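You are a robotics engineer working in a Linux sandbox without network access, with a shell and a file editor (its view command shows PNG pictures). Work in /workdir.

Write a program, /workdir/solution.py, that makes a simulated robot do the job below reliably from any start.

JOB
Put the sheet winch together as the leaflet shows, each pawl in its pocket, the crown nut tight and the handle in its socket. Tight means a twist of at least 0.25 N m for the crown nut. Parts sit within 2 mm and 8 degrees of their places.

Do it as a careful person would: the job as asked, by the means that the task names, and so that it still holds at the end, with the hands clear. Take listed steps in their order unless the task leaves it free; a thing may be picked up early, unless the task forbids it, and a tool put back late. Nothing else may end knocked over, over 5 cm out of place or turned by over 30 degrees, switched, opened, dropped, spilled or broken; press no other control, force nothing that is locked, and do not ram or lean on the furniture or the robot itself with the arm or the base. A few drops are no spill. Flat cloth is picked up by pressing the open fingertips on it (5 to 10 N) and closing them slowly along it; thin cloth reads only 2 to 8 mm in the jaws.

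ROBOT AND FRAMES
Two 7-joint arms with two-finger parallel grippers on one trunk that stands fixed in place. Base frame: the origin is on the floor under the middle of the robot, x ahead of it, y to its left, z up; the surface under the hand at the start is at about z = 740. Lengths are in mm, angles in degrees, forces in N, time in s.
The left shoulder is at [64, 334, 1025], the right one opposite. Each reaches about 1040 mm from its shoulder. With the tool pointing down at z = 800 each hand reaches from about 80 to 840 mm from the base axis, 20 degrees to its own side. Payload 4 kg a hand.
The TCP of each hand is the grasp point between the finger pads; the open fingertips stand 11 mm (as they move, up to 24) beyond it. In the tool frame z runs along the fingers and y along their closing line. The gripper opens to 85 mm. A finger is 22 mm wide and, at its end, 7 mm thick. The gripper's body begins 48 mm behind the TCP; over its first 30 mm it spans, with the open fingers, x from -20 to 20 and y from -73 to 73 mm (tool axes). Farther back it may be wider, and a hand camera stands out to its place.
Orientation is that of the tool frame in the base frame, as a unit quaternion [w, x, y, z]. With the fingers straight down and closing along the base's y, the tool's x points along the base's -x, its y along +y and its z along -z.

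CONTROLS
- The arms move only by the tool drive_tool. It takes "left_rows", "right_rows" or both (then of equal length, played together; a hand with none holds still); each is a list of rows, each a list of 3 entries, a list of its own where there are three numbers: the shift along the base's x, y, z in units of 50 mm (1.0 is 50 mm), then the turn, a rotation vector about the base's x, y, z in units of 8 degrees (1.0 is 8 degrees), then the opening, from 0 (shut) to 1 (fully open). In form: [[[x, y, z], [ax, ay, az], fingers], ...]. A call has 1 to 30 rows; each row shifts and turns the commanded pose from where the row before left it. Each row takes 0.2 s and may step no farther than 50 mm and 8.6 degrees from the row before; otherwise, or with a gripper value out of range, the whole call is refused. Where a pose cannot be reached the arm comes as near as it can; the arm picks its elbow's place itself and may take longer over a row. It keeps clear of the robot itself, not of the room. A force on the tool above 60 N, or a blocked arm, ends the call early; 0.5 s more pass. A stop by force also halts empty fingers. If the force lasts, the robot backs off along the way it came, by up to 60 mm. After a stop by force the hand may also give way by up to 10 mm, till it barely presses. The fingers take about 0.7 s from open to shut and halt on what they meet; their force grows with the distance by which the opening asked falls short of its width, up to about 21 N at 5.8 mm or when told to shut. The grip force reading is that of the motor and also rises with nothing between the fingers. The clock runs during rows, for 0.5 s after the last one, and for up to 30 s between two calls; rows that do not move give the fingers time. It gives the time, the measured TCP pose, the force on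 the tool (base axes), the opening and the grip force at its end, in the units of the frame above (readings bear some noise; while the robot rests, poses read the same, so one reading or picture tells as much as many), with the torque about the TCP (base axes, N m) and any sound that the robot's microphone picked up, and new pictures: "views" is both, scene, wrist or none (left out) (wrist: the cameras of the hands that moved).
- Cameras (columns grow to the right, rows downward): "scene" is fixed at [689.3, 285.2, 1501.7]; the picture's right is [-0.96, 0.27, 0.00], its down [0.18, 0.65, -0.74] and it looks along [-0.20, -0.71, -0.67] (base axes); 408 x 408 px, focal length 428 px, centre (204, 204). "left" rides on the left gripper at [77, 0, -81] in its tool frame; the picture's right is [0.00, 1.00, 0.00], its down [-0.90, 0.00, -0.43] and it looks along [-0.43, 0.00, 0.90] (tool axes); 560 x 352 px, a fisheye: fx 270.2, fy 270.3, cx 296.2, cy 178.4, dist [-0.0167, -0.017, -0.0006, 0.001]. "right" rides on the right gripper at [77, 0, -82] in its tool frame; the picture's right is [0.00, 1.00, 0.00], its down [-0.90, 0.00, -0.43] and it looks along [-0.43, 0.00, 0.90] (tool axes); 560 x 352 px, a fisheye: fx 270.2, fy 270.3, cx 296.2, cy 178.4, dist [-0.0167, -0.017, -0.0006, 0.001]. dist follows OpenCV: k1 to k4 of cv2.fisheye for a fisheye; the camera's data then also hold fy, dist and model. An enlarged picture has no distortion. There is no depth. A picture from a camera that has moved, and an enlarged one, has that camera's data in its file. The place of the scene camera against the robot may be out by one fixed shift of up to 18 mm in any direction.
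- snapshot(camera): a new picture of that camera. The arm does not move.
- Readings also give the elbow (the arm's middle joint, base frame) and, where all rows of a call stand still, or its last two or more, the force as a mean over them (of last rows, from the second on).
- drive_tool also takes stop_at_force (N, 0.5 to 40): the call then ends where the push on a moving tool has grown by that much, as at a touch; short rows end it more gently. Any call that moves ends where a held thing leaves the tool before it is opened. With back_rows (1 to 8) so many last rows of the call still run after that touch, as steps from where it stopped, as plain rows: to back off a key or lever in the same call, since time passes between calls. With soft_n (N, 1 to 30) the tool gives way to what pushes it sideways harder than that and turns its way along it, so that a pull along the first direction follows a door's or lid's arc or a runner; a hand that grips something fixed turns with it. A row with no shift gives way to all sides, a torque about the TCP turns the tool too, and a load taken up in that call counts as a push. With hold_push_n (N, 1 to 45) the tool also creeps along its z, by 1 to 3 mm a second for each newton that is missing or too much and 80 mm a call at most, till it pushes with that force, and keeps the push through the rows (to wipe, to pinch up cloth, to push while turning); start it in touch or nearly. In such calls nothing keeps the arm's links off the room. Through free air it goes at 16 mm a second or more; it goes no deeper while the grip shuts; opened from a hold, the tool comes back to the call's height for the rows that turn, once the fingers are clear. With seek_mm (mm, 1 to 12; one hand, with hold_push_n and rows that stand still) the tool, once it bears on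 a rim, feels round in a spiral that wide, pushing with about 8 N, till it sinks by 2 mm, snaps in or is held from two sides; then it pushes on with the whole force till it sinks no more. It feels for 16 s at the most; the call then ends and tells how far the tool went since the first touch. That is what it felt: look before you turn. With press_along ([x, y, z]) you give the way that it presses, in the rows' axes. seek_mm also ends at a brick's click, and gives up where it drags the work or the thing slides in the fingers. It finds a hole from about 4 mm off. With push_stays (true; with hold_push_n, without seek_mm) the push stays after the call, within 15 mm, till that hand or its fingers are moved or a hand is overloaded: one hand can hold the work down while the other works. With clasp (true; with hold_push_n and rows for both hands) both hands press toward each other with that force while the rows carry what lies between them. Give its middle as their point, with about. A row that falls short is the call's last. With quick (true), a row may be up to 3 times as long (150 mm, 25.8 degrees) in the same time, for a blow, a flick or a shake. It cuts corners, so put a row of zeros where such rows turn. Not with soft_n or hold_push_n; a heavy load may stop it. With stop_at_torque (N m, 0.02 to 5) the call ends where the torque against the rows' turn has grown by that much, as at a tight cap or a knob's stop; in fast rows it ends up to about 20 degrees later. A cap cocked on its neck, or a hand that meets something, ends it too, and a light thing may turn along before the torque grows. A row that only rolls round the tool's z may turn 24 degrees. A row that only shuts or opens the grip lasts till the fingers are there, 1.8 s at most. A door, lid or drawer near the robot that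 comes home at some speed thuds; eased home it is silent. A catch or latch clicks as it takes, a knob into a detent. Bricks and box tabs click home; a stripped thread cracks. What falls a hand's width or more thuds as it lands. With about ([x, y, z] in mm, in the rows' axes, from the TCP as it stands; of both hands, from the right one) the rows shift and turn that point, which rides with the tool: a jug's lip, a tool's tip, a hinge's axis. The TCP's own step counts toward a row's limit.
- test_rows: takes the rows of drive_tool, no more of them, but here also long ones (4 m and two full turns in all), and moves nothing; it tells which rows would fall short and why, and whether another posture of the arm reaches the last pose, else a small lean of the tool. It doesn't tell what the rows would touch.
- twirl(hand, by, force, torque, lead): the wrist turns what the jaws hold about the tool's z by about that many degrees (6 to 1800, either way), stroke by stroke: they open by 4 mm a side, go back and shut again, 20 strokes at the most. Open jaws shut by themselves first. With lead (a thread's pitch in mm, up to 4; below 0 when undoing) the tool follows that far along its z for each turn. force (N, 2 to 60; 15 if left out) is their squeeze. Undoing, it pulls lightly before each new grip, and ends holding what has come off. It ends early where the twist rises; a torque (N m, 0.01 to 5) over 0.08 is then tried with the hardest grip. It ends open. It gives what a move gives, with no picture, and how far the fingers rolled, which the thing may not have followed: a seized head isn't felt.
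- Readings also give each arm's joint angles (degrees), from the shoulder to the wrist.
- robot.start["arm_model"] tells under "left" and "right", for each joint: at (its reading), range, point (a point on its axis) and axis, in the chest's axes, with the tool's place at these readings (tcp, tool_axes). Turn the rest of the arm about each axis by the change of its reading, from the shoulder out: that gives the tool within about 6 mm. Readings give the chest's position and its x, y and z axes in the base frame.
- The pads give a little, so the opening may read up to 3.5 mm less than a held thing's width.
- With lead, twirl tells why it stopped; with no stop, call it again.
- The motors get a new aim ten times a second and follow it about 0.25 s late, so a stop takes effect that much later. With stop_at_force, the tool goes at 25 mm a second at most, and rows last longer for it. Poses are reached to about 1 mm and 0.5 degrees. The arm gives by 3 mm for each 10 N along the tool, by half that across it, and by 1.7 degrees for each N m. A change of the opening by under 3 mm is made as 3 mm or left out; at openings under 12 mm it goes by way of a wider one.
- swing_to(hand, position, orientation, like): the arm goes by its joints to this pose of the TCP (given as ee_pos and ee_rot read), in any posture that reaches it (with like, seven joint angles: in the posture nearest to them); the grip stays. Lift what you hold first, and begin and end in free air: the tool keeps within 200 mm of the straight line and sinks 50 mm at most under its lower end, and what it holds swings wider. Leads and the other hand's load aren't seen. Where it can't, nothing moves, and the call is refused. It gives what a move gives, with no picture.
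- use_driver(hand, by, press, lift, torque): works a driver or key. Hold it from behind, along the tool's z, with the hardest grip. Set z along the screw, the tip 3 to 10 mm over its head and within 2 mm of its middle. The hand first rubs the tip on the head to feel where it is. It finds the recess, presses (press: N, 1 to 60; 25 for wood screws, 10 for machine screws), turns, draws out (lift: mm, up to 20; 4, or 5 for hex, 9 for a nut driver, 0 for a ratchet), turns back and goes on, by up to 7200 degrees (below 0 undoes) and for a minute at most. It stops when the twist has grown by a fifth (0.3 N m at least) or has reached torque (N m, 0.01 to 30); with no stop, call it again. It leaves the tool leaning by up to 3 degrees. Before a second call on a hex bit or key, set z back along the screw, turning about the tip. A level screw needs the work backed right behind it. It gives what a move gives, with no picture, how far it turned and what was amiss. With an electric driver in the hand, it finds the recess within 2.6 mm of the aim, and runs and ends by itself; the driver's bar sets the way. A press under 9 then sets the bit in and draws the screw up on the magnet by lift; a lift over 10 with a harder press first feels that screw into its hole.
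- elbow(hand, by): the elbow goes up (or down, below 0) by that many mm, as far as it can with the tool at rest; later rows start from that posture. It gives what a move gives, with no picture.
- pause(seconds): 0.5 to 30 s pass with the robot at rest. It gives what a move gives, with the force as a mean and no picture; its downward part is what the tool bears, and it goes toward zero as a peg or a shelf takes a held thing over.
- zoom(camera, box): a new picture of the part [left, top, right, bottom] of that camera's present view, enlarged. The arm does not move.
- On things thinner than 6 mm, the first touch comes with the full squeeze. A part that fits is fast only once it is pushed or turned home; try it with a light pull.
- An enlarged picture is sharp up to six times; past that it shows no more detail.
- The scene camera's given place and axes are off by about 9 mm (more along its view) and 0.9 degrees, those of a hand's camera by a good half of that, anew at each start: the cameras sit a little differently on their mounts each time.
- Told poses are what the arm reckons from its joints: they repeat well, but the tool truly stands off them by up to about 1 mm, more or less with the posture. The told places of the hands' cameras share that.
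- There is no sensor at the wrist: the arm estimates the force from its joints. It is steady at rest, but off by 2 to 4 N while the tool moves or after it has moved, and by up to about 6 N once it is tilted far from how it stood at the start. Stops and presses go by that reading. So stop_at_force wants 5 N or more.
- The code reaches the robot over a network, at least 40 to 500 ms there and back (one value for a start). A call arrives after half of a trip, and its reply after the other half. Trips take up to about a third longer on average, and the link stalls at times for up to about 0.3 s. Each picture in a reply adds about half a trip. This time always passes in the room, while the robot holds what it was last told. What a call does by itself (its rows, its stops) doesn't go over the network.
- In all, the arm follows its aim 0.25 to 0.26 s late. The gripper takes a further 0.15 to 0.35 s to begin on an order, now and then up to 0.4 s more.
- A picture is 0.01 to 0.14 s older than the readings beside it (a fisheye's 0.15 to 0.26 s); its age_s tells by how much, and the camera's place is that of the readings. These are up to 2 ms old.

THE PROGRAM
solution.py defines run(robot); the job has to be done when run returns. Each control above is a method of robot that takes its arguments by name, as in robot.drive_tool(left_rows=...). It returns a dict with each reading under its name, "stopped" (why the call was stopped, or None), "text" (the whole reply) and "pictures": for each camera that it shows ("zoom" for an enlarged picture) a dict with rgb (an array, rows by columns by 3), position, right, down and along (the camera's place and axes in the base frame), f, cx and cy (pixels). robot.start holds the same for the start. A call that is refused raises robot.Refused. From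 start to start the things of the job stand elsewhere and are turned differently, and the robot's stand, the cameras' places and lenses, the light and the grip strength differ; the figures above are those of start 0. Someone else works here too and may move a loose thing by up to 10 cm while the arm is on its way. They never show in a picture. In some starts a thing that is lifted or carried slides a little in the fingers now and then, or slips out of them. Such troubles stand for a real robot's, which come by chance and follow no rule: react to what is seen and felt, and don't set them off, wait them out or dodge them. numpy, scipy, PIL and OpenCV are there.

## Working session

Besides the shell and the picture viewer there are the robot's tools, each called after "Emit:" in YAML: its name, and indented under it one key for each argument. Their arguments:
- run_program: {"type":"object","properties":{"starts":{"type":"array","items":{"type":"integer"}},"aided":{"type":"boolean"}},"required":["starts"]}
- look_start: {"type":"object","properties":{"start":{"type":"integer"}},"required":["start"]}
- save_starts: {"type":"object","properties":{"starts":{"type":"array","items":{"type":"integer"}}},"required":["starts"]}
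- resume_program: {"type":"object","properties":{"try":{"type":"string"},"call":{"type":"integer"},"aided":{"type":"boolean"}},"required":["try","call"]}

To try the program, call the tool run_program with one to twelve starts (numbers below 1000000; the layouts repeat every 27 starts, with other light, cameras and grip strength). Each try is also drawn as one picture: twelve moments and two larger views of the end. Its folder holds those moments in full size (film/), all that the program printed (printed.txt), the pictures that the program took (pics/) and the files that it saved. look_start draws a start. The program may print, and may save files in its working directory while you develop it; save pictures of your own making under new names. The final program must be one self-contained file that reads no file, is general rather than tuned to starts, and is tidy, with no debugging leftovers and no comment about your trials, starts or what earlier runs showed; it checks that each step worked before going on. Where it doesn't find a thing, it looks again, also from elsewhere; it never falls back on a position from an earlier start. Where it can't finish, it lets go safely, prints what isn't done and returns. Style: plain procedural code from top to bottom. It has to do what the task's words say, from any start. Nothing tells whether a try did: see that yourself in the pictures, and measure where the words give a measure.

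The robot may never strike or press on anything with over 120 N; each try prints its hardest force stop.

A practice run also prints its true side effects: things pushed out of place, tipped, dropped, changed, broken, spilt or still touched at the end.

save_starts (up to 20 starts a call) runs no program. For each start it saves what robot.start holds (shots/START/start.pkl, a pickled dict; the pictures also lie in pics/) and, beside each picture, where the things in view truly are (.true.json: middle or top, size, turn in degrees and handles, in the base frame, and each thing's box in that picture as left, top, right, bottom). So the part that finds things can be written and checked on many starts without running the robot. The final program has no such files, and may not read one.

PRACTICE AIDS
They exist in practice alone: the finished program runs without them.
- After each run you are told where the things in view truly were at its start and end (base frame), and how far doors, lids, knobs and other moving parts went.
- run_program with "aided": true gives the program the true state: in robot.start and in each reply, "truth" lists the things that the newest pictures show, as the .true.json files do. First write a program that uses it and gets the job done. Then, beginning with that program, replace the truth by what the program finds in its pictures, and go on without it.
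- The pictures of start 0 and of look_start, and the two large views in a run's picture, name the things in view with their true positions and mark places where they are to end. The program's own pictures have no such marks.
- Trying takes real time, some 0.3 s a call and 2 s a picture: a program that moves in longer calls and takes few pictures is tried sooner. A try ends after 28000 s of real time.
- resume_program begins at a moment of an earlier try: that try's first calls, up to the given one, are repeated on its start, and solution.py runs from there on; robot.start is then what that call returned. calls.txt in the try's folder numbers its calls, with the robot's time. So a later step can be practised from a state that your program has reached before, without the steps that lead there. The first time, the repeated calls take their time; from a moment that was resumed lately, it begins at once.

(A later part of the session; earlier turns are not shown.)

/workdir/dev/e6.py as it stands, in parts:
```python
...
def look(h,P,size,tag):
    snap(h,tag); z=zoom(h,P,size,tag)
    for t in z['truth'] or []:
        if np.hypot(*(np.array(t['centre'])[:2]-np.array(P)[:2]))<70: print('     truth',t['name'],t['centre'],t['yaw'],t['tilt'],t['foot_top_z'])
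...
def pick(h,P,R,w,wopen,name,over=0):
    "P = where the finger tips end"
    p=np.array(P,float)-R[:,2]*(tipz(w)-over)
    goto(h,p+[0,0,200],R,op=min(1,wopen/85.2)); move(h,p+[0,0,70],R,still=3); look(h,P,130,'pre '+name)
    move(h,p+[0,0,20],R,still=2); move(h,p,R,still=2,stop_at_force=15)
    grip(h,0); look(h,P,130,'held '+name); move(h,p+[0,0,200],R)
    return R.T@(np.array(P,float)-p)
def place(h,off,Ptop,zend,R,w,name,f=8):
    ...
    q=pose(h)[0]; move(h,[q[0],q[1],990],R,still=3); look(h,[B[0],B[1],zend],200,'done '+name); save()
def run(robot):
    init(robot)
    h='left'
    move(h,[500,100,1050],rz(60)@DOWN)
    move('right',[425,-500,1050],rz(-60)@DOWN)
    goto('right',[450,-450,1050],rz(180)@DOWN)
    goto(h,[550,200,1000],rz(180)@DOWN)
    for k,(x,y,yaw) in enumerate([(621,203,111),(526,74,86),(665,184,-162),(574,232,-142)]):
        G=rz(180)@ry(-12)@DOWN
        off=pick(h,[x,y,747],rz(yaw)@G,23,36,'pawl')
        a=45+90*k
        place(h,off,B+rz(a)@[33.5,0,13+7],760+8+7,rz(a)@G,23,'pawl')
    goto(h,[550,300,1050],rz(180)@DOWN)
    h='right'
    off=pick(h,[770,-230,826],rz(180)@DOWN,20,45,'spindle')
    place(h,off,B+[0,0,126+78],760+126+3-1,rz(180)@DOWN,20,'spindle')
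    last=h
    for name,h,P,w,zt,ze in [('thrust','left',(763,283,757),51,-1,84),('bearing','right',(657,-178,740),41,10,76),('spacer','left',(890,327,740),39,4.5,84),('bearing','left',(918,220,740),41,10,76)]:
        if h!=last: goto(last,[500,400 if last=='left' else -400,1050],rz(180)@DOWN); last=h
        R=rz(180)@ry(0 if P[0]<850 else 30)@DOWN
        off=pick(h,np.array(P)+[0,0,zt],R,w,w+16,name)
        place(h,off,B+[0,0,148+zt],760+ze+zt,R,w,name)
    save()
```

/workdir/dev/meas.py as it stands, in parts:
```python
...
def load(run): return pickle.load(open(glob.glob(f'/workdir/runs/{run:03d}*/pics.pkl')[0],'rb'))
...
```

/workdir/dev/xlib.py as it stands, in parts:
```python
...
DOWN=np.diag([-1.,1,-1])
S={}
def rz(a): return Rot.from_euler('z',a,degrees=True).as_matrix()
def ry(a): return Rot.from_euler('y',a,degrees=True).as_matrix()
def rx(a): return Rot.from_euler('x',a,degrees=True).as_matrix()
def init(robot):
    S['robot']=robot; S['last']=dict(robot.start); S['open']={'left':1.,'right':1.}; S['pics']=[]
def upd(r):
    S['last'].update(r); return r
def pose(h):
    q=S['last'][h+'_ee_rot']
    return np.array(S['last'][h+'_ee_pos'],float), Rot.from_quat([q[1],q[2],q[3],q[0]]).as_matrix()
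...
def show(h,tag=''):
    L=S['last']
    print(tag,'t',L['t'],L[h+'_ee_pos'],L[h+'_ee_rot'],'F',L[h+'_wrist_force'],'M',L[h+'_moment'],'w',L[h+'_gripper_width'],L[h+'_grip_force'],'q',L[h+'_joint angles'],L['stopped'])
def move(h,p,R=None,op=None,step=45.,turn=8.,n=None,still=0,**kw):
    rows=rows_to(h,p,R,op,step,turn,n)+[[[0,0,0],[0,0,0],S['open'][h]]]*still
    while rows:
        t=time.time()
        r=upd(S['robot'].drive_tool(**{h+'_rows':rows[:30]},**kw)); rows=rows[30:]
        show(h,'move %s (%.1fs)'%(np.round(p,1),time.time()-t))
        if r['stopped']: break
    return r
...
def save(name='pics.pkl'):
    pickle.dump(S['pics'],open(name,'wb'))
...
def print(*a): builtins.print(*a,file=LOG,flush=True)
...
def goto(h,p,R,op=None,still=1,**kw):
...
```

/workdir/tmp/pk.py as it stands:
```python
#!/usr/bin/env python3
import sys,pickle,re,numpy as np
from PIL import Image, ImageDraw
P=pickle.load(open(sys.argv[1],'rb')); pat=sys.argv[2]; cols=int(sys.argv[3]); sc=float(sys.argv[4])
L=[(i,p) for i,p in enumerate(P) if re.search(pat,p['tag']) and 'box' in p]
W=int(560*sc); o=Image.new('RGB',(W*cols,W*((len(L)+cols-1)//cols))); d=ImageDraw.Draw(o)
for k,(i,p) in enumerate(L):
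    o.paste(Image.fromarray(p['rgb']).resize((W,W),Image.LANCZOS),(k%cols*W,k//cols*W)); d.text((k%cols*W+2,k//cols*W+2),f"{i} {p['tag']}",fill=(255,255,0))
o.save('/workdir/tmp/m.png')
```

View /workdir/tmp/m.png

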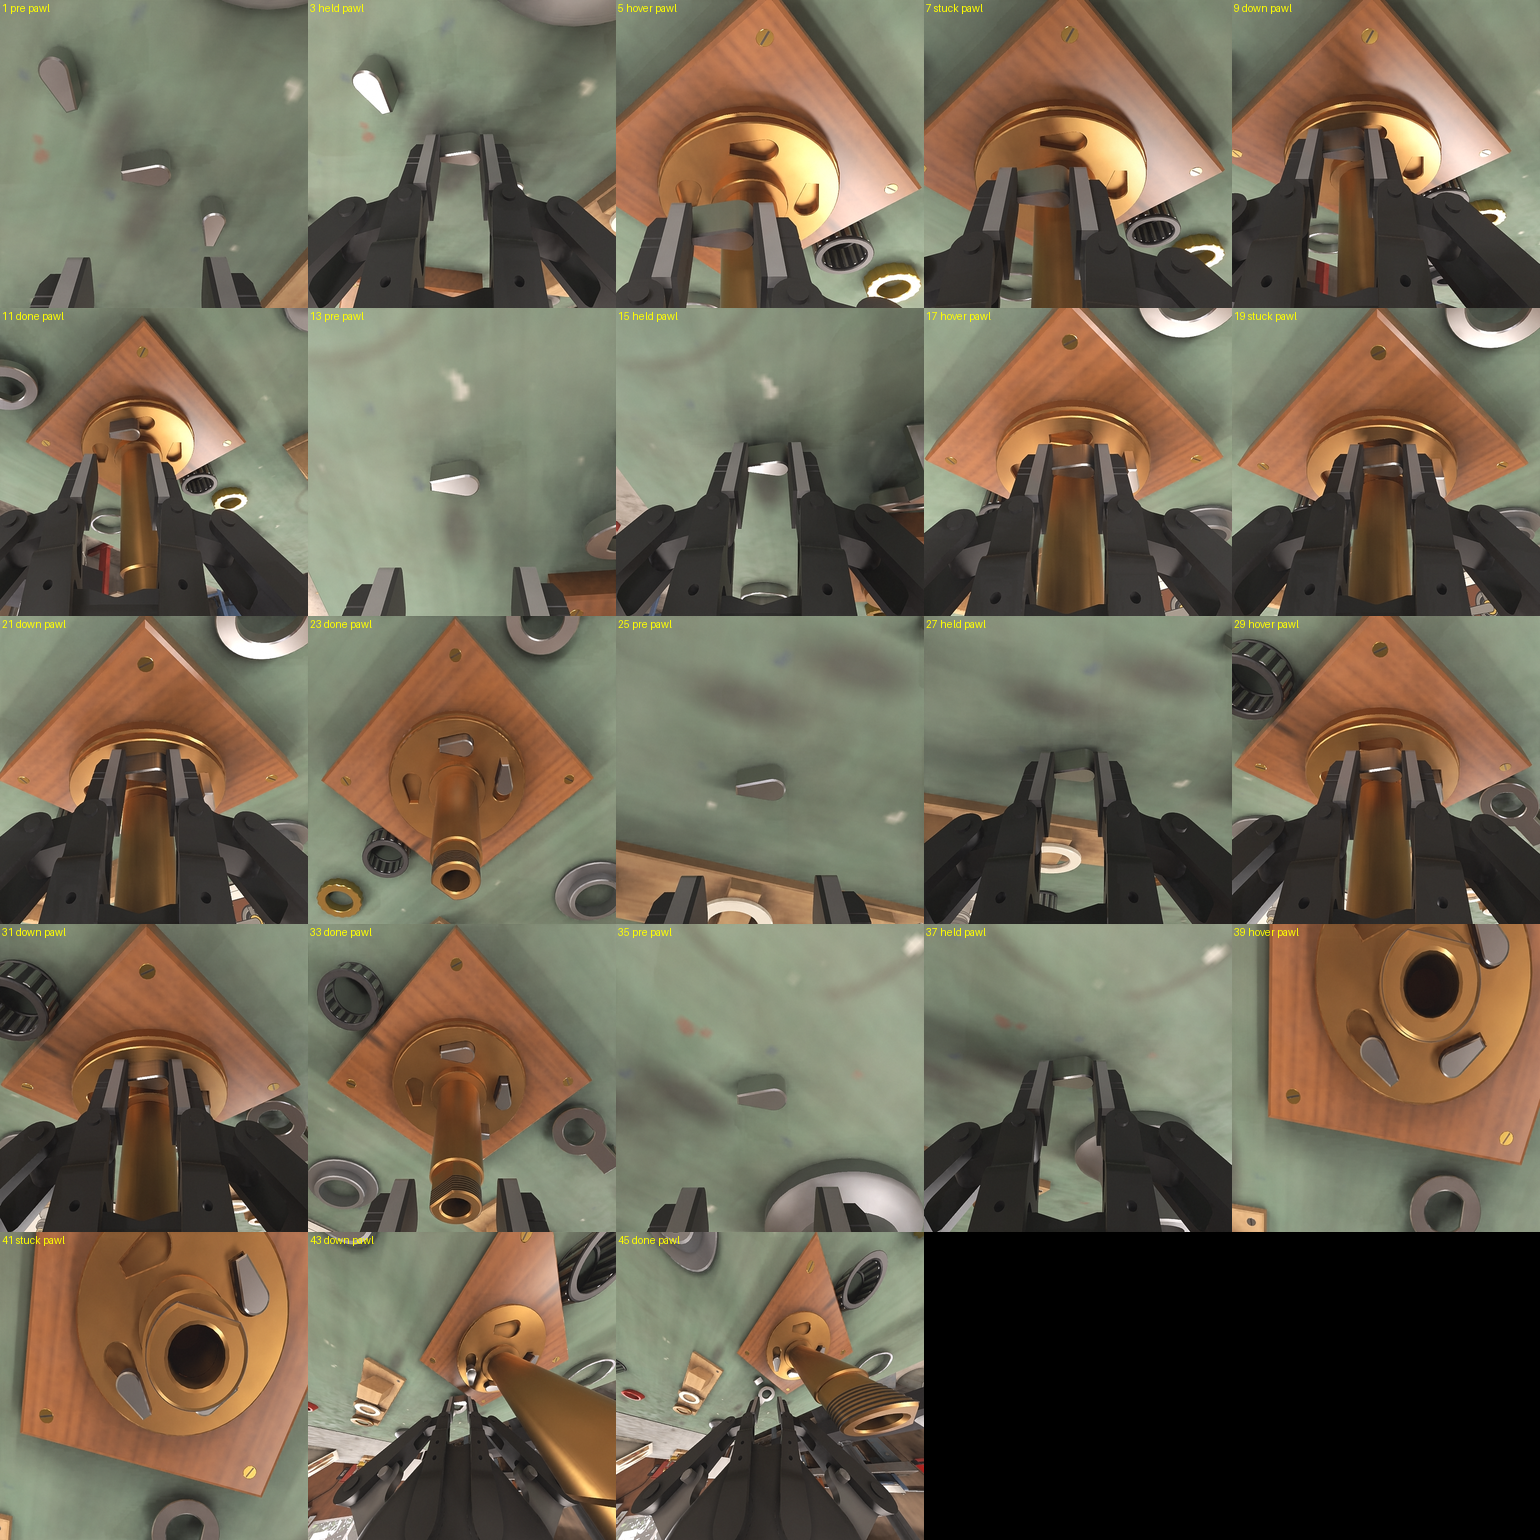

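```bash
cd /workdir
python3 - <<'EOF'
s=open('dev/e6.py').read()
s=s[:s.index('def run(robot)')]
s+='''
def run(robot):
    init(robot)
    h='left'
    move(h,[500,100,1050],rz(60)@DOWN)
    move('right',[425,-500,1050],rz(-60)@DOWN)
    goto('right',[450,-450,1050],rz(180)@DOWN)
    goto(h,[550,200,1000],rz(180)@DOWN)
    for k,(x,y,yaw) in [(2,(665,184,-162))]:
        G=rz(180)@ry(-3)@DOWN
        off=pick(h,[x,y,748],rz(yaw)@G,23,36,'pawl')
        a=45+90*k
        place(h,off,B+rz(a)@[33.5,0,13+8],760+8+8,rz(a)@G,23,'pawl')
    last=h
    for name,h,P,w,zt,ztop,ze,lean,y0,y1 in [('spindle','right',(770,-230,748),20,78,126,50,0,0,0),('thrust','left',(763,283,757),51,-1,148,70,30,0,-30),('bearing','right',(657,-178,740),41,8,148,70,0,-90,0),('spacer','left',(890,327,740),39,4.5,148,70,30,0,-30),('bearing','left',(918,220,740),41,8,148,70,30,0,-30),
        ('drum','left',(620,331,740),58,35,148,45,30,0,-30),('wide','right',(836,-76,740),52,9,148,70,30,18,18),('strip','right',(501,-183,740),59.6,2,148,85,0,0,0),('crown','right',(535,-396,740),50,6.5,148,86,0,30,0),('nylon','left',(760,195,757),48,3,148,102,30,0,-30)]:
        if h!=last: goto(last,[500,400 if last=='left' else -400,1050],rz(180)@DOWN); last=h
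        R=rz(180)@ry(lean)@DOWN
        off=pick(h,np.array(P)+[0,0,zt],rz(y0)@R,w,w+14,name)
        place(h,off,B+[0,0,ztop+zt],760+ze+zt,rz(y1)@R,w,name)
    goto(last,[500,400 if last=='left' else -400,1050],rz(180)@DOWN); h='right'
    FR=rz(-177)@rx(-22); FP=np.array([612,51,745])+FR@[0,12,7.5]; FR=FR@rz(90)
    R=rz(180)@DOWN
    off=pick(h,FP+FR@[0,0,1],FR@R,46,60,'feeder'); place(h,off,B+[0,0,149],760+106,R,46,'feeder')
    off=pick(h,[659,-258,741.5],rz(-60)@R,44,56,'nut')
    p=B+[0,0,149.5]-R@off
    goto(h,p+[0,0,40],R); move(h,p+[0,0,5],R,still=3); look(h,B+[0,0,148],130,'hover nut')
    move(h,p-[0,0,36],R,step=4,stop_at_force=6); look(h,B+[0,0,130],130,'on nut')
    save()
'''
open('dev/e7.py','w').write(s)
EOF
cat dev/xlib.py dev/e7.py > solution.py
```

```text
(no output)
```

Emit:
run_program:
  starts: [4]
  aided: true

```text
start 4: the program ran to its end; ended at 400 s after 300 calls; force stops 1, the hardest at 60 N; side effects: winch nut is still touched; picture: runs/011_start4/film.png
truly, at the start (base frame, mm): pawl middle [621.0, 203.0, 747.0], turned 111.0 degrees; pawl middle [526.0, 74.0, 747.0], turned 86.0 degrees; pawl middle [665.0, 184.0, 747.0], turned -162.0 degrees; pawl middle [574.0, 232.0, 747.0], turned -142.0 degrees; winch spindle middle [770.0, -230.0, 796.0], turned -90.0 degrees; thrust washer middle [763.0, 283.0, 759.0], turned -93.0 degrees; roller bearing middle [657.0, -178.0, 751.0], turned 114.0 degrees; bearing spacer middle [890.0, 327.0, 745.0], turned -164.0 degrees; roller bearing middle [918.0, 220.0, 751.0], turned 123.0 degrees; winch drum middle [620.0, 331.0, 768.0], turned -60.0 degrees; wide-bore jaw middle [836.0, -76.0, 748.0], turned -8.0 degrees; stripper ring middle [501.0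, -183.0, 745.0], turned -158.0 degrees; crown jaw middle [535.0, -396.0, 747.0], turned -174.0 degrees; nylon washer middle [760.0, 195.0, 759.0], turned -90.0 degrees; feeder arm middle [612.0, 51.0, 745.0], turned -177.0 degrees; winch handle middle [586.0, -336.0, 781.0], turned 126.0 degrees
truly, at the end (base frame, mm): pawl middle [621.0, 203.0, 747.0], turned 111.0 degrees; pawl middle [526.0, 74.0, 747.0], turned 86.0 degrees; pawl middle [574.0, 232.0, 747.0], turned -142.0 degrees; winch spindle middle [650.0, -80.0, 859.0], turned -81.0 degrees; winch drum middle [649.0, -80.0, 802.0], turned -91.0 degrees; wide-bore jaw middle [650.0, -80.0, 839.0], turned -9.0 degrees; stripper ring middle [650.0, -81.0, 841.0], turned -159.0 degrees; crown jaw middle [650.0, -80.0, 854.0], turned 155.0 degrees; nylon washer middle [785.0, 195.0, 752.0], turned -89.0 degrees; feeder arm middle [612.0, 51.0, 745.0], turned -177.0 degrees; winch handle middle [586.0, -336.0, 781.0], turned 126.0 degrees; crown nut middle [650.0, -80.0, 886.0], turned -170.0 degrees; sheet winch leaflet middle [1011.0, -36.0, 873.0], turned -89.0 degrees
```

```bash
cd /workdir; grep -v '^goto' runs/011_start4/log.txt | grep -E '^grip|truth|seek|sound|stop|felt|sank|since' | sed -E 's/ q \[[^]]*\]//; s/ M \[[^]]*\]//' | grep -v -E '^(left|right)_' | awk '!seen[$0]++' | cut -c1-230 | head -120; python3 tmp/pk.py runs/011_start4/pics.pkl '(held|hover|on) ' 6 0.5
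```

```text
     truth pawl [621.0, 203.0, 747.0] 111.0 0 [740.0, 755.0]
     truth pawl [665.0, 184.0, 747.0] -162.0 0 [740.0, 755.0]
grip t 27.1 [664.1, 183.4, 771.6] [0.027, -0.154, 0.988, 0.003] F [-1.1, -1.3, 0.1] w 22.8 32.2 None
     truth pawl [664.0, 185.0, 748.0] -162.0 0 [740.0, 755.0]
move [ 625.4 -104.6  819.7] (1.3s) t 33.3 [628.1, -82.3, 909.8] [0.021, -0.368, 0.929, 0.01] F [-1.0, -1.5, 2.2] w 22.8 31.8 stopped in row 4 (left hand): the force on the tool passed its limit at 60 N (the readings are from after
     truth pawl [627.0, -103.0, 789.0] -135.0 1 [781.0, 797.0]
     truth pawl [627.0, -104.0, 780.0] -135.0 1 [772.0, 787.0]
grip t 38.6 [625.7, -104.4, 801.1] [0.024, -0.383, 0.923, 0.012] F [1.2, -2.3, 3.6] w 30.8 0.0 None
stops so far: 1, the hardest at 60 N
     truth pawl [627.0, -104.0, 776.0] -134.0 0 [768.0, 783.0]
     truth winch spindle [770.0, -230.0, 796.0] -90.0 0 [748.0, 845.0]
grip t 55.9 [769.3, -229.6, 849.9] [-0.002, 1.0, 0.003, -0.001] F [0.0, 0.6, 0.7] w 20.0 31.5 None
     truth winch spindle [770.0, -230.0, 797.0] -90.0 0 [748.0, 845.0]
     truth winch spindle [650.0, -80.0, 940.0] -90.0 1 [892.0, 989.0]
     truth winch spindle [650.0, -79.0, 860.0] -91.0 1 [811.0, 908.0]
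grip t 68.7 [650.0, -79.8, 911.8] [-0.003, 1.0, -0.002, -0.002] F [0.1, -1.5, 2.6] w 28.4 0.1 None
     truth winch spindle [650.0, -80.0, 860.0] -90.0 0 [811.0, 908.0]
     truth thrust washer [763.0, 283.0, 759.0] -93.0 0 [757.0, 761.0]
grip t 83.0 [753.2, 283.1, 774.1] [-0.001, 0.966, 0.003, 0.259] F [-1.4, -1.2, -0.1] w 50.8 31.4 None
     truth thrust washer [763.0, 285.0, 759.0] -93.0 0 [757.0, 761.0]
     truth thrust washer [651.0, -79.0, 915.0] -123.0 1 [913.0, 918.0]
     truth thrust washer [650.0, -79.0, 832.0] -123.0 3 [829.0, 836.0]
grip t 96.2 [640.8, -75.1, 847.3] [0.067, 0.933, -0.248, 0.251] F [-0.6, -1.6, -0.6] w 58.9 0.0 None
     truth thrust washer [650.0, -81.0, 783.0] -122.0 0 [781.0, 785.0]
     truth roller bearing [657.0, -178.0, 751.0] 114.0 0 [740.0, 762.0]
grip t 112.0 [656.6, -177.9, 770.3] [-0.002, 0.708, -0.706, -0.001] F [-0.7, 1.2, 0.7] w 40.8 31.3 None
     truth roller bearing [650.0, -80.0, 924.0] -156.0 1 [913.0, 935.0]
     truth roller bearing [651.0, -80.0, 841.0] -156.0 0 [830.0, 852.0]
grip t 127.7 [650.4, -80.0, 860.4] [-0.003, 1.0, 0.001, -0.001] F [0.5, 0.5, 0.9] w 49.6 0.0 None
     truth roller bearing [650.0, -80.0, 796.0] -154.0 0 [785.0, 807.0]
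     truth bearing spacer [890.0, 327.0, 745.0] -164.0 0 [740.0, 750.0]
grip t 142.9 [879.0, 327.2, 765.3] [0.001, 0.966, 0.0, 0.258] F [0.2, -0.4, 1.2] w 37.6 32.0 None
     truth bearing spacer [890.0, 329.0, 745.0] -165.0 0 [740.0, 750.0]
     truth bearing spacer [651.0, -79.0, 918.0] 165.0 0 [913.0, 923.0]
     truth bearing spacer [650.0, -80.0, 836.0] 165.0 1 [830.0, 841.0]
grip t 156.5 [640.0, -74.7, 854.3] [0.063, 0.934, -0.248, 0.248] F [-0.3, -0.8, -0.4] w 46.8 0.1 None
     truth roller bearing [649.0, -80.0, 796.0] -154.0 0 [785.0, 807.0]
     truth bearing spacer [650.0, -80.0, 812.0] 162.0 0 [807.0, 817.0]
     truth roller bearing [918.0, 220.0, 751.0] 123.0 0 [740.0, 762.0]
grip t 168.7 [907.2, 219.7, 767.4] [0.002, 0.966, -0.001, 0.258] F [0.3, -0.9, -1.4] w 40.8 32.1 None
     truth roller bearing [918.0, 221.0, 751.0] 123.0 1 [740.0, 762.0]
     truth roller bearing [650.0, -78.0, 925.0] 94.0 1 [914.0, 936.0]
     truth roller bearing [650.0, -79.0, 842.0] 94.0 1 [830.0, 853.0]
grip t 182.3 [640.6, -74.3, 858.0] [0.07, 0.933, -0.249, 0.248] F [-1.7, -0.6, -0.9] w 48.8 0.1 None
     truth roller bearing [649.0, -80.0, 828.0] 89.0 0 [817.0, 839.0]
     truth winch drum [620.0, 331.0, 768.0] -60.0 0 [740.0, 797.0]
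grip t 194.5 [609.5, 331.1, 792.2] [0.002, 0.966, -0.001, 0.26] F [-0.2, 0.2, -1.0] w 58.0 31.6 None
     truth winch drum [620.0, 333.0, 769.0] -60.0 0 [740.0, 797.0]
     truth winch drum [652.0, -80.0, 943.0] -90.0 0 [914.0, 971.0]
     truth roller bearing [651.0, -80.0, 828.0] 90.0 0 [817.0, 839.0]
     truth winch drum [652.0, -80.0, 833.0] -90.0 0 [804.0, 862.0]
grip t 209.9 [641.9, -75.9, 856.3] [0.067, 0.933, -0.248, 0.251] F [-1.4, -2.1, 0.2] w 66.4 0.1 None
     truth roller bearing [650.0, -80.0, 796.0] -149.0 0 [785.0, 807.0]
     truth bearing spacer [650.0, -80.0, 812.0] 160.0 0 [807.0, 817.0]
     truth roller bearing [649.0, -80.0, 828.0] 90.0 0 [817.0, 839.0]
     truth winch drum [649.0, -80.0, 802.0] -90.0 0 [774.0, 831.0]
     truth wide-bore jaw [836.0, -76.0, 748.0] -8.0 0 [740.0, 756.0]
grip t 226.1 [826.5, -79.3, 768.5] [-0.041, 0.954, 0.149, 0.258] F [-0.4, -1.3, 3.6] w 52.0 32.1 None
     truth wide-bore jaw [837.0, -76.0, 748.0] -8.0 0 [740.0, 756.0]
     truth wide-bore jaw [650.0, -79.0, 920.0] -8.0 0 [912.0, 929.0]
     truth roller bearing [650.0, -80.0, 828.0] 89.0 0 [817.0, 839.0]
     truth wide-bore jaw [651.0, -80.0, 839.0] -8.0 0 [831.0, 847.0]
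grip t 238.9 [640.0, -83.1, 859.0] [-0.04, 0.953, 0.148, 0.26] F [-0.9, -1.2, 1.0] w 59.6 0.1 None
     truth wide-bore jaw [650.0, -80.0, 839.0] -8.0 0 [831.0, 847.0]
     truth stripper ring [501.0, -183.0, 745.0] -158.0 0 [740.0, 750.0]
grip t 249.9 [500.9, -182.9, 761.2] [-0.001, 1.0, 0.0, 0.0] F [0.4, -0.5, 2.5] w 59.6 31.8 None
     truth stripper ring [501.0, -183.0, 745.0] -158.0 0 [740.0, 751.0]
     truth stripper ring [650.0, -79.0, 918.0] -158.0 1 [913.0, 924.0]
     truth stripper ring [650.0, -81.0, 850.0] -158.0 0 [845.0, 856.0]
grip t 263.3 [650.1, -80.8, 866.4] [0.0, 1.0, 0.0, -0.001] F [-1.2, 0.1, 1.4] w 67.7 0.1 None
     truth stripper ring [650.0, -81.0, 841.0] -158.0 0 [836.0, 846.0]
     truth crown jaw [535.0, -396.0, 747.0] -174.0 0 [740.0, 754.0]
grip t 274.8 [534.8, -396.1, 767.0] [0.001, 0.966, 0.257, -0.001] F [-0.9, 0.0, 0.7] w 49.6 31.4 None
     truth crown jaw [649.0, -79.0, 922.0] 157.0 0 [915.0, 929.0]
     truth crown jaw [650.0, -80.0, 854.0] 157.0 0 [847.0, 861.0]
grip t 288.7 [650.9, -80.9, 872.8] [0.001, 1.0, 0.001, 0.002] F [0.0, -0.1, 1.7] w 58.4 0.0 None
     truth crown jaw [650.0, -80.0, 854.0] 156.0 0 [847.0, 861.0]
     truth nylon washer [760.0, 195.0, 759.0] -90.0 0 [757.0, 761.0]
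grip t 303.7 [749.5, 192.9, 782.8] [0.0, 0.966, -0.005, 0.26] F [-0.6, -1.6, 0.8] w 0.0 25.2 stopped in row 1 (left hand): the held thing left the tool; the commanded pose is now the measured one
     truth nylon washer [784.0, 195.0, 757.0] -89.0 7 [752.0, 762.0]
move [640.9 -74.8 883.1] (1.3s) t 313.3 [641.1, -74.8, 933.9] [0.069, 0.933, -0.249, 0.251] F [-2.5, -1.5, 1.7] w 0.0 24.9 stopped in row 3 (left hand): the force on the tool changed by as much as was asked; the commanded pose now
     truth winch spindle [650.0, -80.0, 859.0] -90.0 0 [811.0, 908.0]
the left tool went since the first touch: [4.7, -3.7, -4.5]
stopped in row 3 (left hand): it sank and bears again, or is held from two sides; the commanded pose is now the measured one
seek t 329.4 [645.9, -79.0, 929.1] [0.07, 0.933, -0.249, 0.25] F [-0.5, -0.5, -0.5] w 0.0 21.7 stopped in row 3 (left hand): it sank and bears again, or is held from two sides; the commanded pose is now the measured one
move [645.9 -79.  883.1] (1.8s) t 330.6 [645.8, -79.0, 929.2] [0.07, 0.933, -0.249, 0.25] F [0.0, -0.9, -0.5] w 0.0 22.0 stopped in row 3 (left hand): the force on the tool changed by as much as was asked; the commanded pose now l
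     truth winch spindle [650.0, -80.0, 860.0] -89.0 1 [811.0, 908.0]
grip t 333.0 [646.2, -78.9, 928.8] [0.071, 0.933, -0.249, 0.251] F [-1.1, -1.7, -0.8] w 56.0 0.1 None
     truth feeder arm [612.0, 51.0, 745.0] -177.0 22 [716.0, 774.0]
move [613.2  28.8 768.1] (4.8s) t 346.9 [618.4, 28.5, 806.8] [-0.122, 0.71, -0.687, -0.092] F [-0.2, 1.7, 0.3] w 58.9 0.1 stopped in row 1 (right hand): the force on the tool changed by as much as was asked; the commanded pose now
grip t 348.9 [619.9, 26.1, 807.0] [-0.121, 0.709, -0.688, -0.094] F [0.0, -0.9, 1.2] w 0.0 25.6 None
     truth bearing spacer [650.0, -80.0, 812.0] 159.0 0 [807.0, 817.0]
     truth winch drum [649.0, -80.0, 802.0] -91.0 0 [774.0, 831.0]
     truth wide-bore jaw [650.0, -80.0, 839.0] -9.0 0 [831.0, 847.0]
     truth stripper ring [650.0, -81.0, 841.0] -159.0 0 [836.0, 846.0]
     truth crown jaw [650.0, -80.0, 854.0] 155.0 0 [847.0, 861.0]
move [650.  -80.  887.3] (1.0s) t 358.2 [650.3, -80.1, 931.9] [0.0, 1.0, -0.001, -0.002] F [0.1, 0.5, 3.1] w 0.0 22.3 stopped in row 4 (right hand): the force on the tool changed by as much as was asked; the commanded pose now lie
the right tool went since the first touch: [-1.5, -2.9, 0.1]
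seek t 375.7 [648.8, -83.1, 931.7] [-0.002, 1.0, 0.004, 0.005] F [3.4, -0.8, 7.8] w 0.0 21.8 None
move [648.8 -83.1 887.3] (1.3s) t 376.9 [648.7, -83.1, 931.7] [-0.002, 1.0, 0.005, 0.007] F [-1.2, -1.7, 2.0] w 0.0 22.0 stopped in row 3 (right hand): the force on the tool changed by as much as was asked; the commanded pose now 
     truth winch spindle [650.0, -80.0, 859.0] -81.0 0 [811.0, 908.0]
grip t 379.4 [648.7, -83.0, 931.6] [-0.002, 1.0, 0.005, 0.007] F [-0.2, -2.2, 0.2] w 54.0 0.0 None
grip t 391.4 [658.8, -257.7, 763.1] [0.001, 0.866, -0.499, -0.002] F [-0.7, 1.0, 1.0] w 43.2 31.9 None
move [650.  -80.  895.1] (2.8s) t 400.1 [649.7, -80.3, 903.5] [0.001, 1.0, 0.002, -0.001] F [-1.0, 1.4, 2.7] w 43.2 31.4 stopped in row 11 (right hand): the force on the tool changed by as much as was asked; the commanded pose now
```

View /workdir/tmp/m.png

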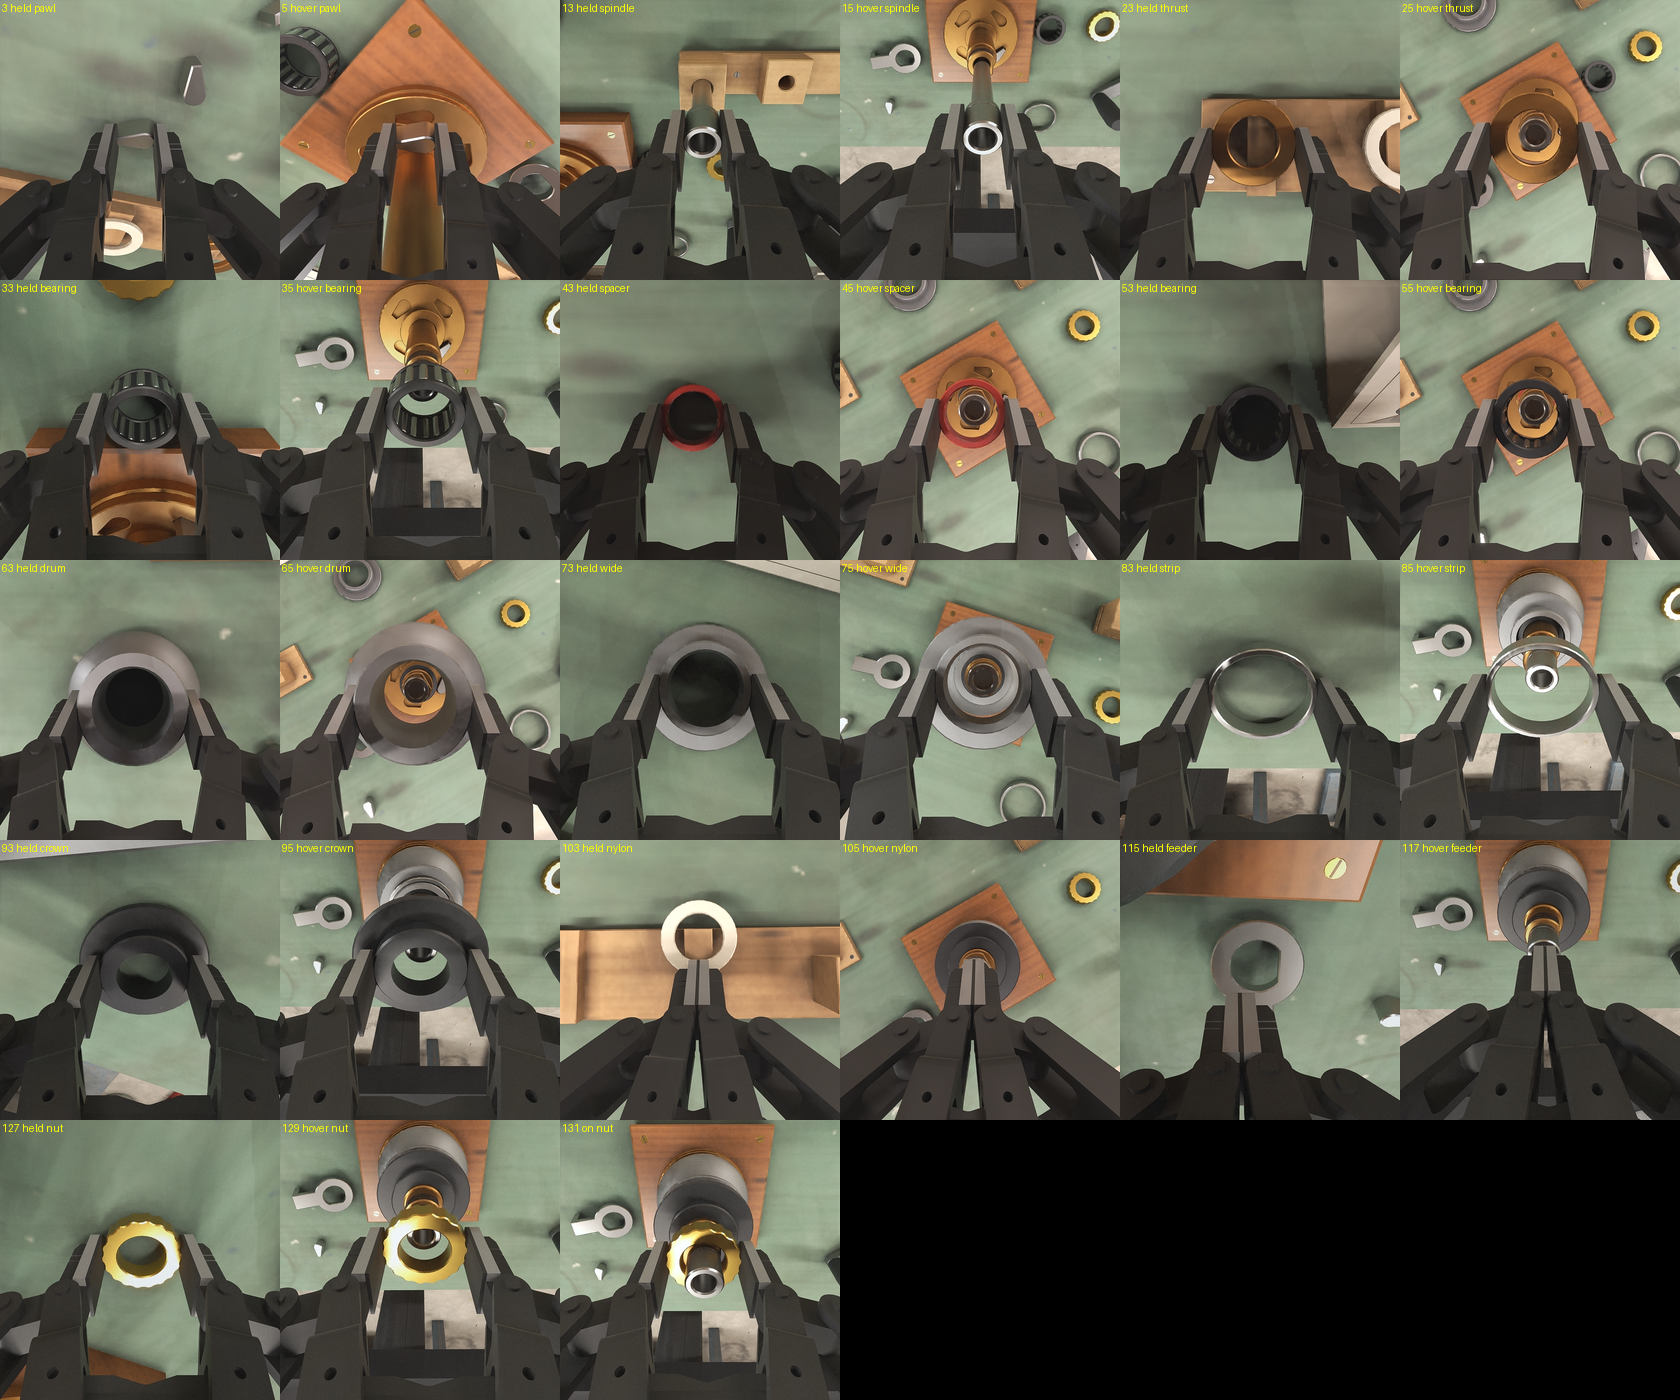

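```bash
cd /workdir; sed -n '215,240p' runs/011_start4/calls.txt | cut -c1-150; grep -n -B3 'passed its limit' runs/011_start4/log.txt | cut -c1-500; python3 - <<'EOF'
import pickle
P=pickle.load(open('runs/011_start4/pics.pkl','rb'))
seen=set()
for p in P:
    for t in p['truth'] or []:
        if t['name'] not in seen and ('leaf' in t['name'] or 'nut' in t['name'] or 'base' in t['name'] or 'rack' in t['name']): print(t); seen.add(t['name'])
print(set(t['name'] for p in P for t in p['truth'] or []))
EOF
```

```text
215 274.9 s snapshot
216 275.0 s zoom
217 277.3 s drive_tool
218 279.7 s drive_tool
219 281.6 s drive_tool
220 283.0 s drive_tool
221 283.1 s snapshot
222 283.2 s zoom
223 286.6 s drive_tool
224 286.7 s snapshot
225 286.9 s zoom
226 288.7 s drive_tool
227 290.4 s drive_tool
228 290.5 s snapshot
229 290.7 s zoom
230 293.2 s drive_tool
231 296.3 s drive_tool
232 298.1 s drive_tool
233 298.1 s snapshot
234 298.3 s zoom
235 299.7 s drive_tool
236 301.5 s drive_tool
237 303.7 s drive_tool
238 303.7 s snapshot
239 303.9 s zoom
240 306.2 s drive_tool
13-     truth pawl [664.0, 185.0, 748.0] -162.0 0 [740.0, 755.0]
14-move [663.8 183.6 971.7] (1.6s) t 29.1 [664.0, 183.6, 972.0] [0.021, -0.158, 0.987, 0.004] F [-0.9, -1.7, -0.3] M [0.31, -0.12, -0.1] w 22.8 31.5 q [3.3, 48.1, -28.4, 51.3, 22.6, 82.9, 136.3] None
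15-goto [ 625.4 -104.6  972. ] (2.6s) t 31.9 [629.5, -66.7, 971.4] [0.028, -0.352, 0.935, 0.009] F [-1.6, -0.7, 0.2] M [0.21, -0.14, -0.14] w 22.8 31.6 q [35.9, 69.0, -18.1, 2.4, 21.3, 107.9, 103.0] None
16:move [ 625.4 -104.6  819.7] (1.3s) t 33.3 [628.1, -82.3, 909.8] [0.021, -0.368, 0.929, 0.01] F [-1.0, -1.5, 2.2] M [0.25, -0.37, 0.1] w 22.8 31.8 q [34.8, 68.1, -18.7, 16.6, 20.2, 96.0, 97.1] stopped in row 4 (left hand): the force on the tool passed its limit at 60 N (the readings are from after the stop); the commanded pose is now the measured one
{'stripper ring', 'roller bearing', 'thrust washer', 'winch spindle', 'crown jaw', 'winch drum', 'winch handle', 'nylon washer', 'bearing spacer', 'pawl', 'feeder arm', 'wide-bore jaw'}
```

```bash
cd /workdir
python3 - <<'EOF'
s=open('dev/e6.py').read()
s=s[:s.index('def run(robot)')]
s+='''
def run(robot):
    init(robot)
    print(list(robot.start))
    last=h='left'
    for name,h,P,w,zt,ztop,ze,lean,y0,y1 in [('nylon','left',(760,195,757),48,-1,148,107,30,0,-30)]:
        R=rz(180)@ry(lean)@DOWN
        off=pick(h,np.array(P)+[0,0,zt],rz(y0)@R,w,w+14,name)
        place(h,off,B+[0,0,ztop+zt],760+ze+zt,rz(y1)@R,w,name)
    goto(last,[500,400 if last=='left' else -400,1050],rz(180)@DOWN); h='right'
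    FR=rz(-177)@rx(-22); FP=np.array([612,51,745])+FR@[0,12,7.5]; FR=FR@rz(90)
    R=ry(-22)@DOWN
    off=pick(h,FP+FR@[0,0,3],FR@R,46,60,'feeder'); place(h,off,B+[0,0,151],760+108,R,46,'feeder')
    R=rz(180)@DOWN
    off=pick(h,[659,-258,741.5],rz(-60)@R,44,56,'nut')
    p=B+[0,0,149.5]-R@off
    goto(h,p+[0,0,40],R); move(h,p+[0,0,5],R,still=3); look(h,B+[0,0,148],130,'hover nut')
    move(h,p-[0,0,36],R,step=4,stop_at_force=6); look(h,B+[0,0,130],130,'on nut')
    for i in range(5):
        r=upd(robot.twirl(hand=h,by=720,force=20,torque=0.4,lead=1.5)); print(r['text']); show(h,'twirl'); S['open'][h]=r[h+'_gripper_width']/85.2
        look(h,B+[0,0,130],130,'on nut')
        if r['stopped']: break
    save()
    q=pose(h)[0]; move(h,[q[0],q[1],990]); goto(h,[q[0],q[1],990],R,still=3); look(h,B+[0,0,120],130,'done nut')
    HR=rz(126)@ry(5.5); HP=np.array([586,-336,781])+HR@[-75,0,-34]
    G=DOWN
    off=pick(h,HP+HR@[80,0,-2],HR@G,25,45,'handle'); place(h,off,B+[0,-80,148+16-2],760+148-2.5,rz(-90)@G,25,'handle')
    save()
'''
open('dev/e8.py','w').write(s)
EOF
cat dev/xlib.py dev/e8.py > solution.py
```

```text
(no output)
```

Emit:
resume_program:
  try: "011_start4"
  call: 230
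  aided: true

```text
start 4: the program ran to its end; ended at 536 s after 98 calls; force stops 1, the hardest at 60 N; side effects: none; picture: runs/012_start4/film.png
truly, at the start (base frame, mm): pawl middle [621.0, 203.0, 747.0], turned 111.0 degrees; pawl middle [526.0, 74.0, 747.0], turned 86.0 degrees; pawl middle [665.0, 184.0, 747.0], turned -162.0 degrees; pawl middle [574.0, 232.0, 747.0], turned -142.0 degrees; winch spindle middle [770.0, -230.0, 796.0], turned -90.0 degrees; thrust washer middle [763.0, 283.0, 759.0], turned -93.0 degrees; roller bearing middle [657.0, -178.0, 751.0], turned 114.0 degrees; bearing spacer middle [890.0, 327.0, 745.0], turned -164.0 degrees; roller bearing middle [918.0, 220.0, 751.0], turned 123.0 degrees; winch drum middle [620.0, 331.0, 768.0], turned -60.0 degrees; wide-bore jaw middle [836.0, -76.0, 748.0], turned -8.0 degrees; stripper ring middle [501.0, -183.0, 745.0], turned -158.0 degrees; crown jaw middle [535.0, -396.0, 747.0], turned -174.0 degrees; nylon washer middle [760.0, 195.0, 759.0], turned -90.0 degrees; feeder arm middle [612.0, 51.0, 745.0], turned -177.0 degrees; winch handle middle [586.0, -336.0, 781.0], turned 126.0 degrees
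truly, at the end (base frame, mm): pawl middle [621.0, 203.0, 747.0], turned 111.0 degrees; pawl middle [526.0, 74.0, 747.0], turned 86.0 degrees; pawl middle [574.0, 232.0, 747.0], turned -142.0 degrees; winch spindle middle [650.0, -80.0, 860.0], turned -90.0 degrees; winch drum middle [649.0, -80.0, 802.0], turned -90.0 degrees; wide-bore jaw middle [650.0, -80.0, 839.0], turned -8.0 degrees; stripper ring middle [650.0, -81.0, 841.0], turned -158.0 degrees; crown jaw middle [651.0, -80.0, 854.0], turned 157.0 degrees; nylon washer middle [650.0, -80.0, 863.0], turned -120.0 degrees; feeder arm middle [638.0, -80.0, 857.0], turned -92.0 degrees; winch handle middle [650.0, -158.0, 937.0], turned -90.0 degrees; crown nut middle [650.0, -80.0, 880.0], turned -168.0 degrees; sheet winch leaflet middle [1011.0, -36.0, 873.0], turned -89.0 degrees
```

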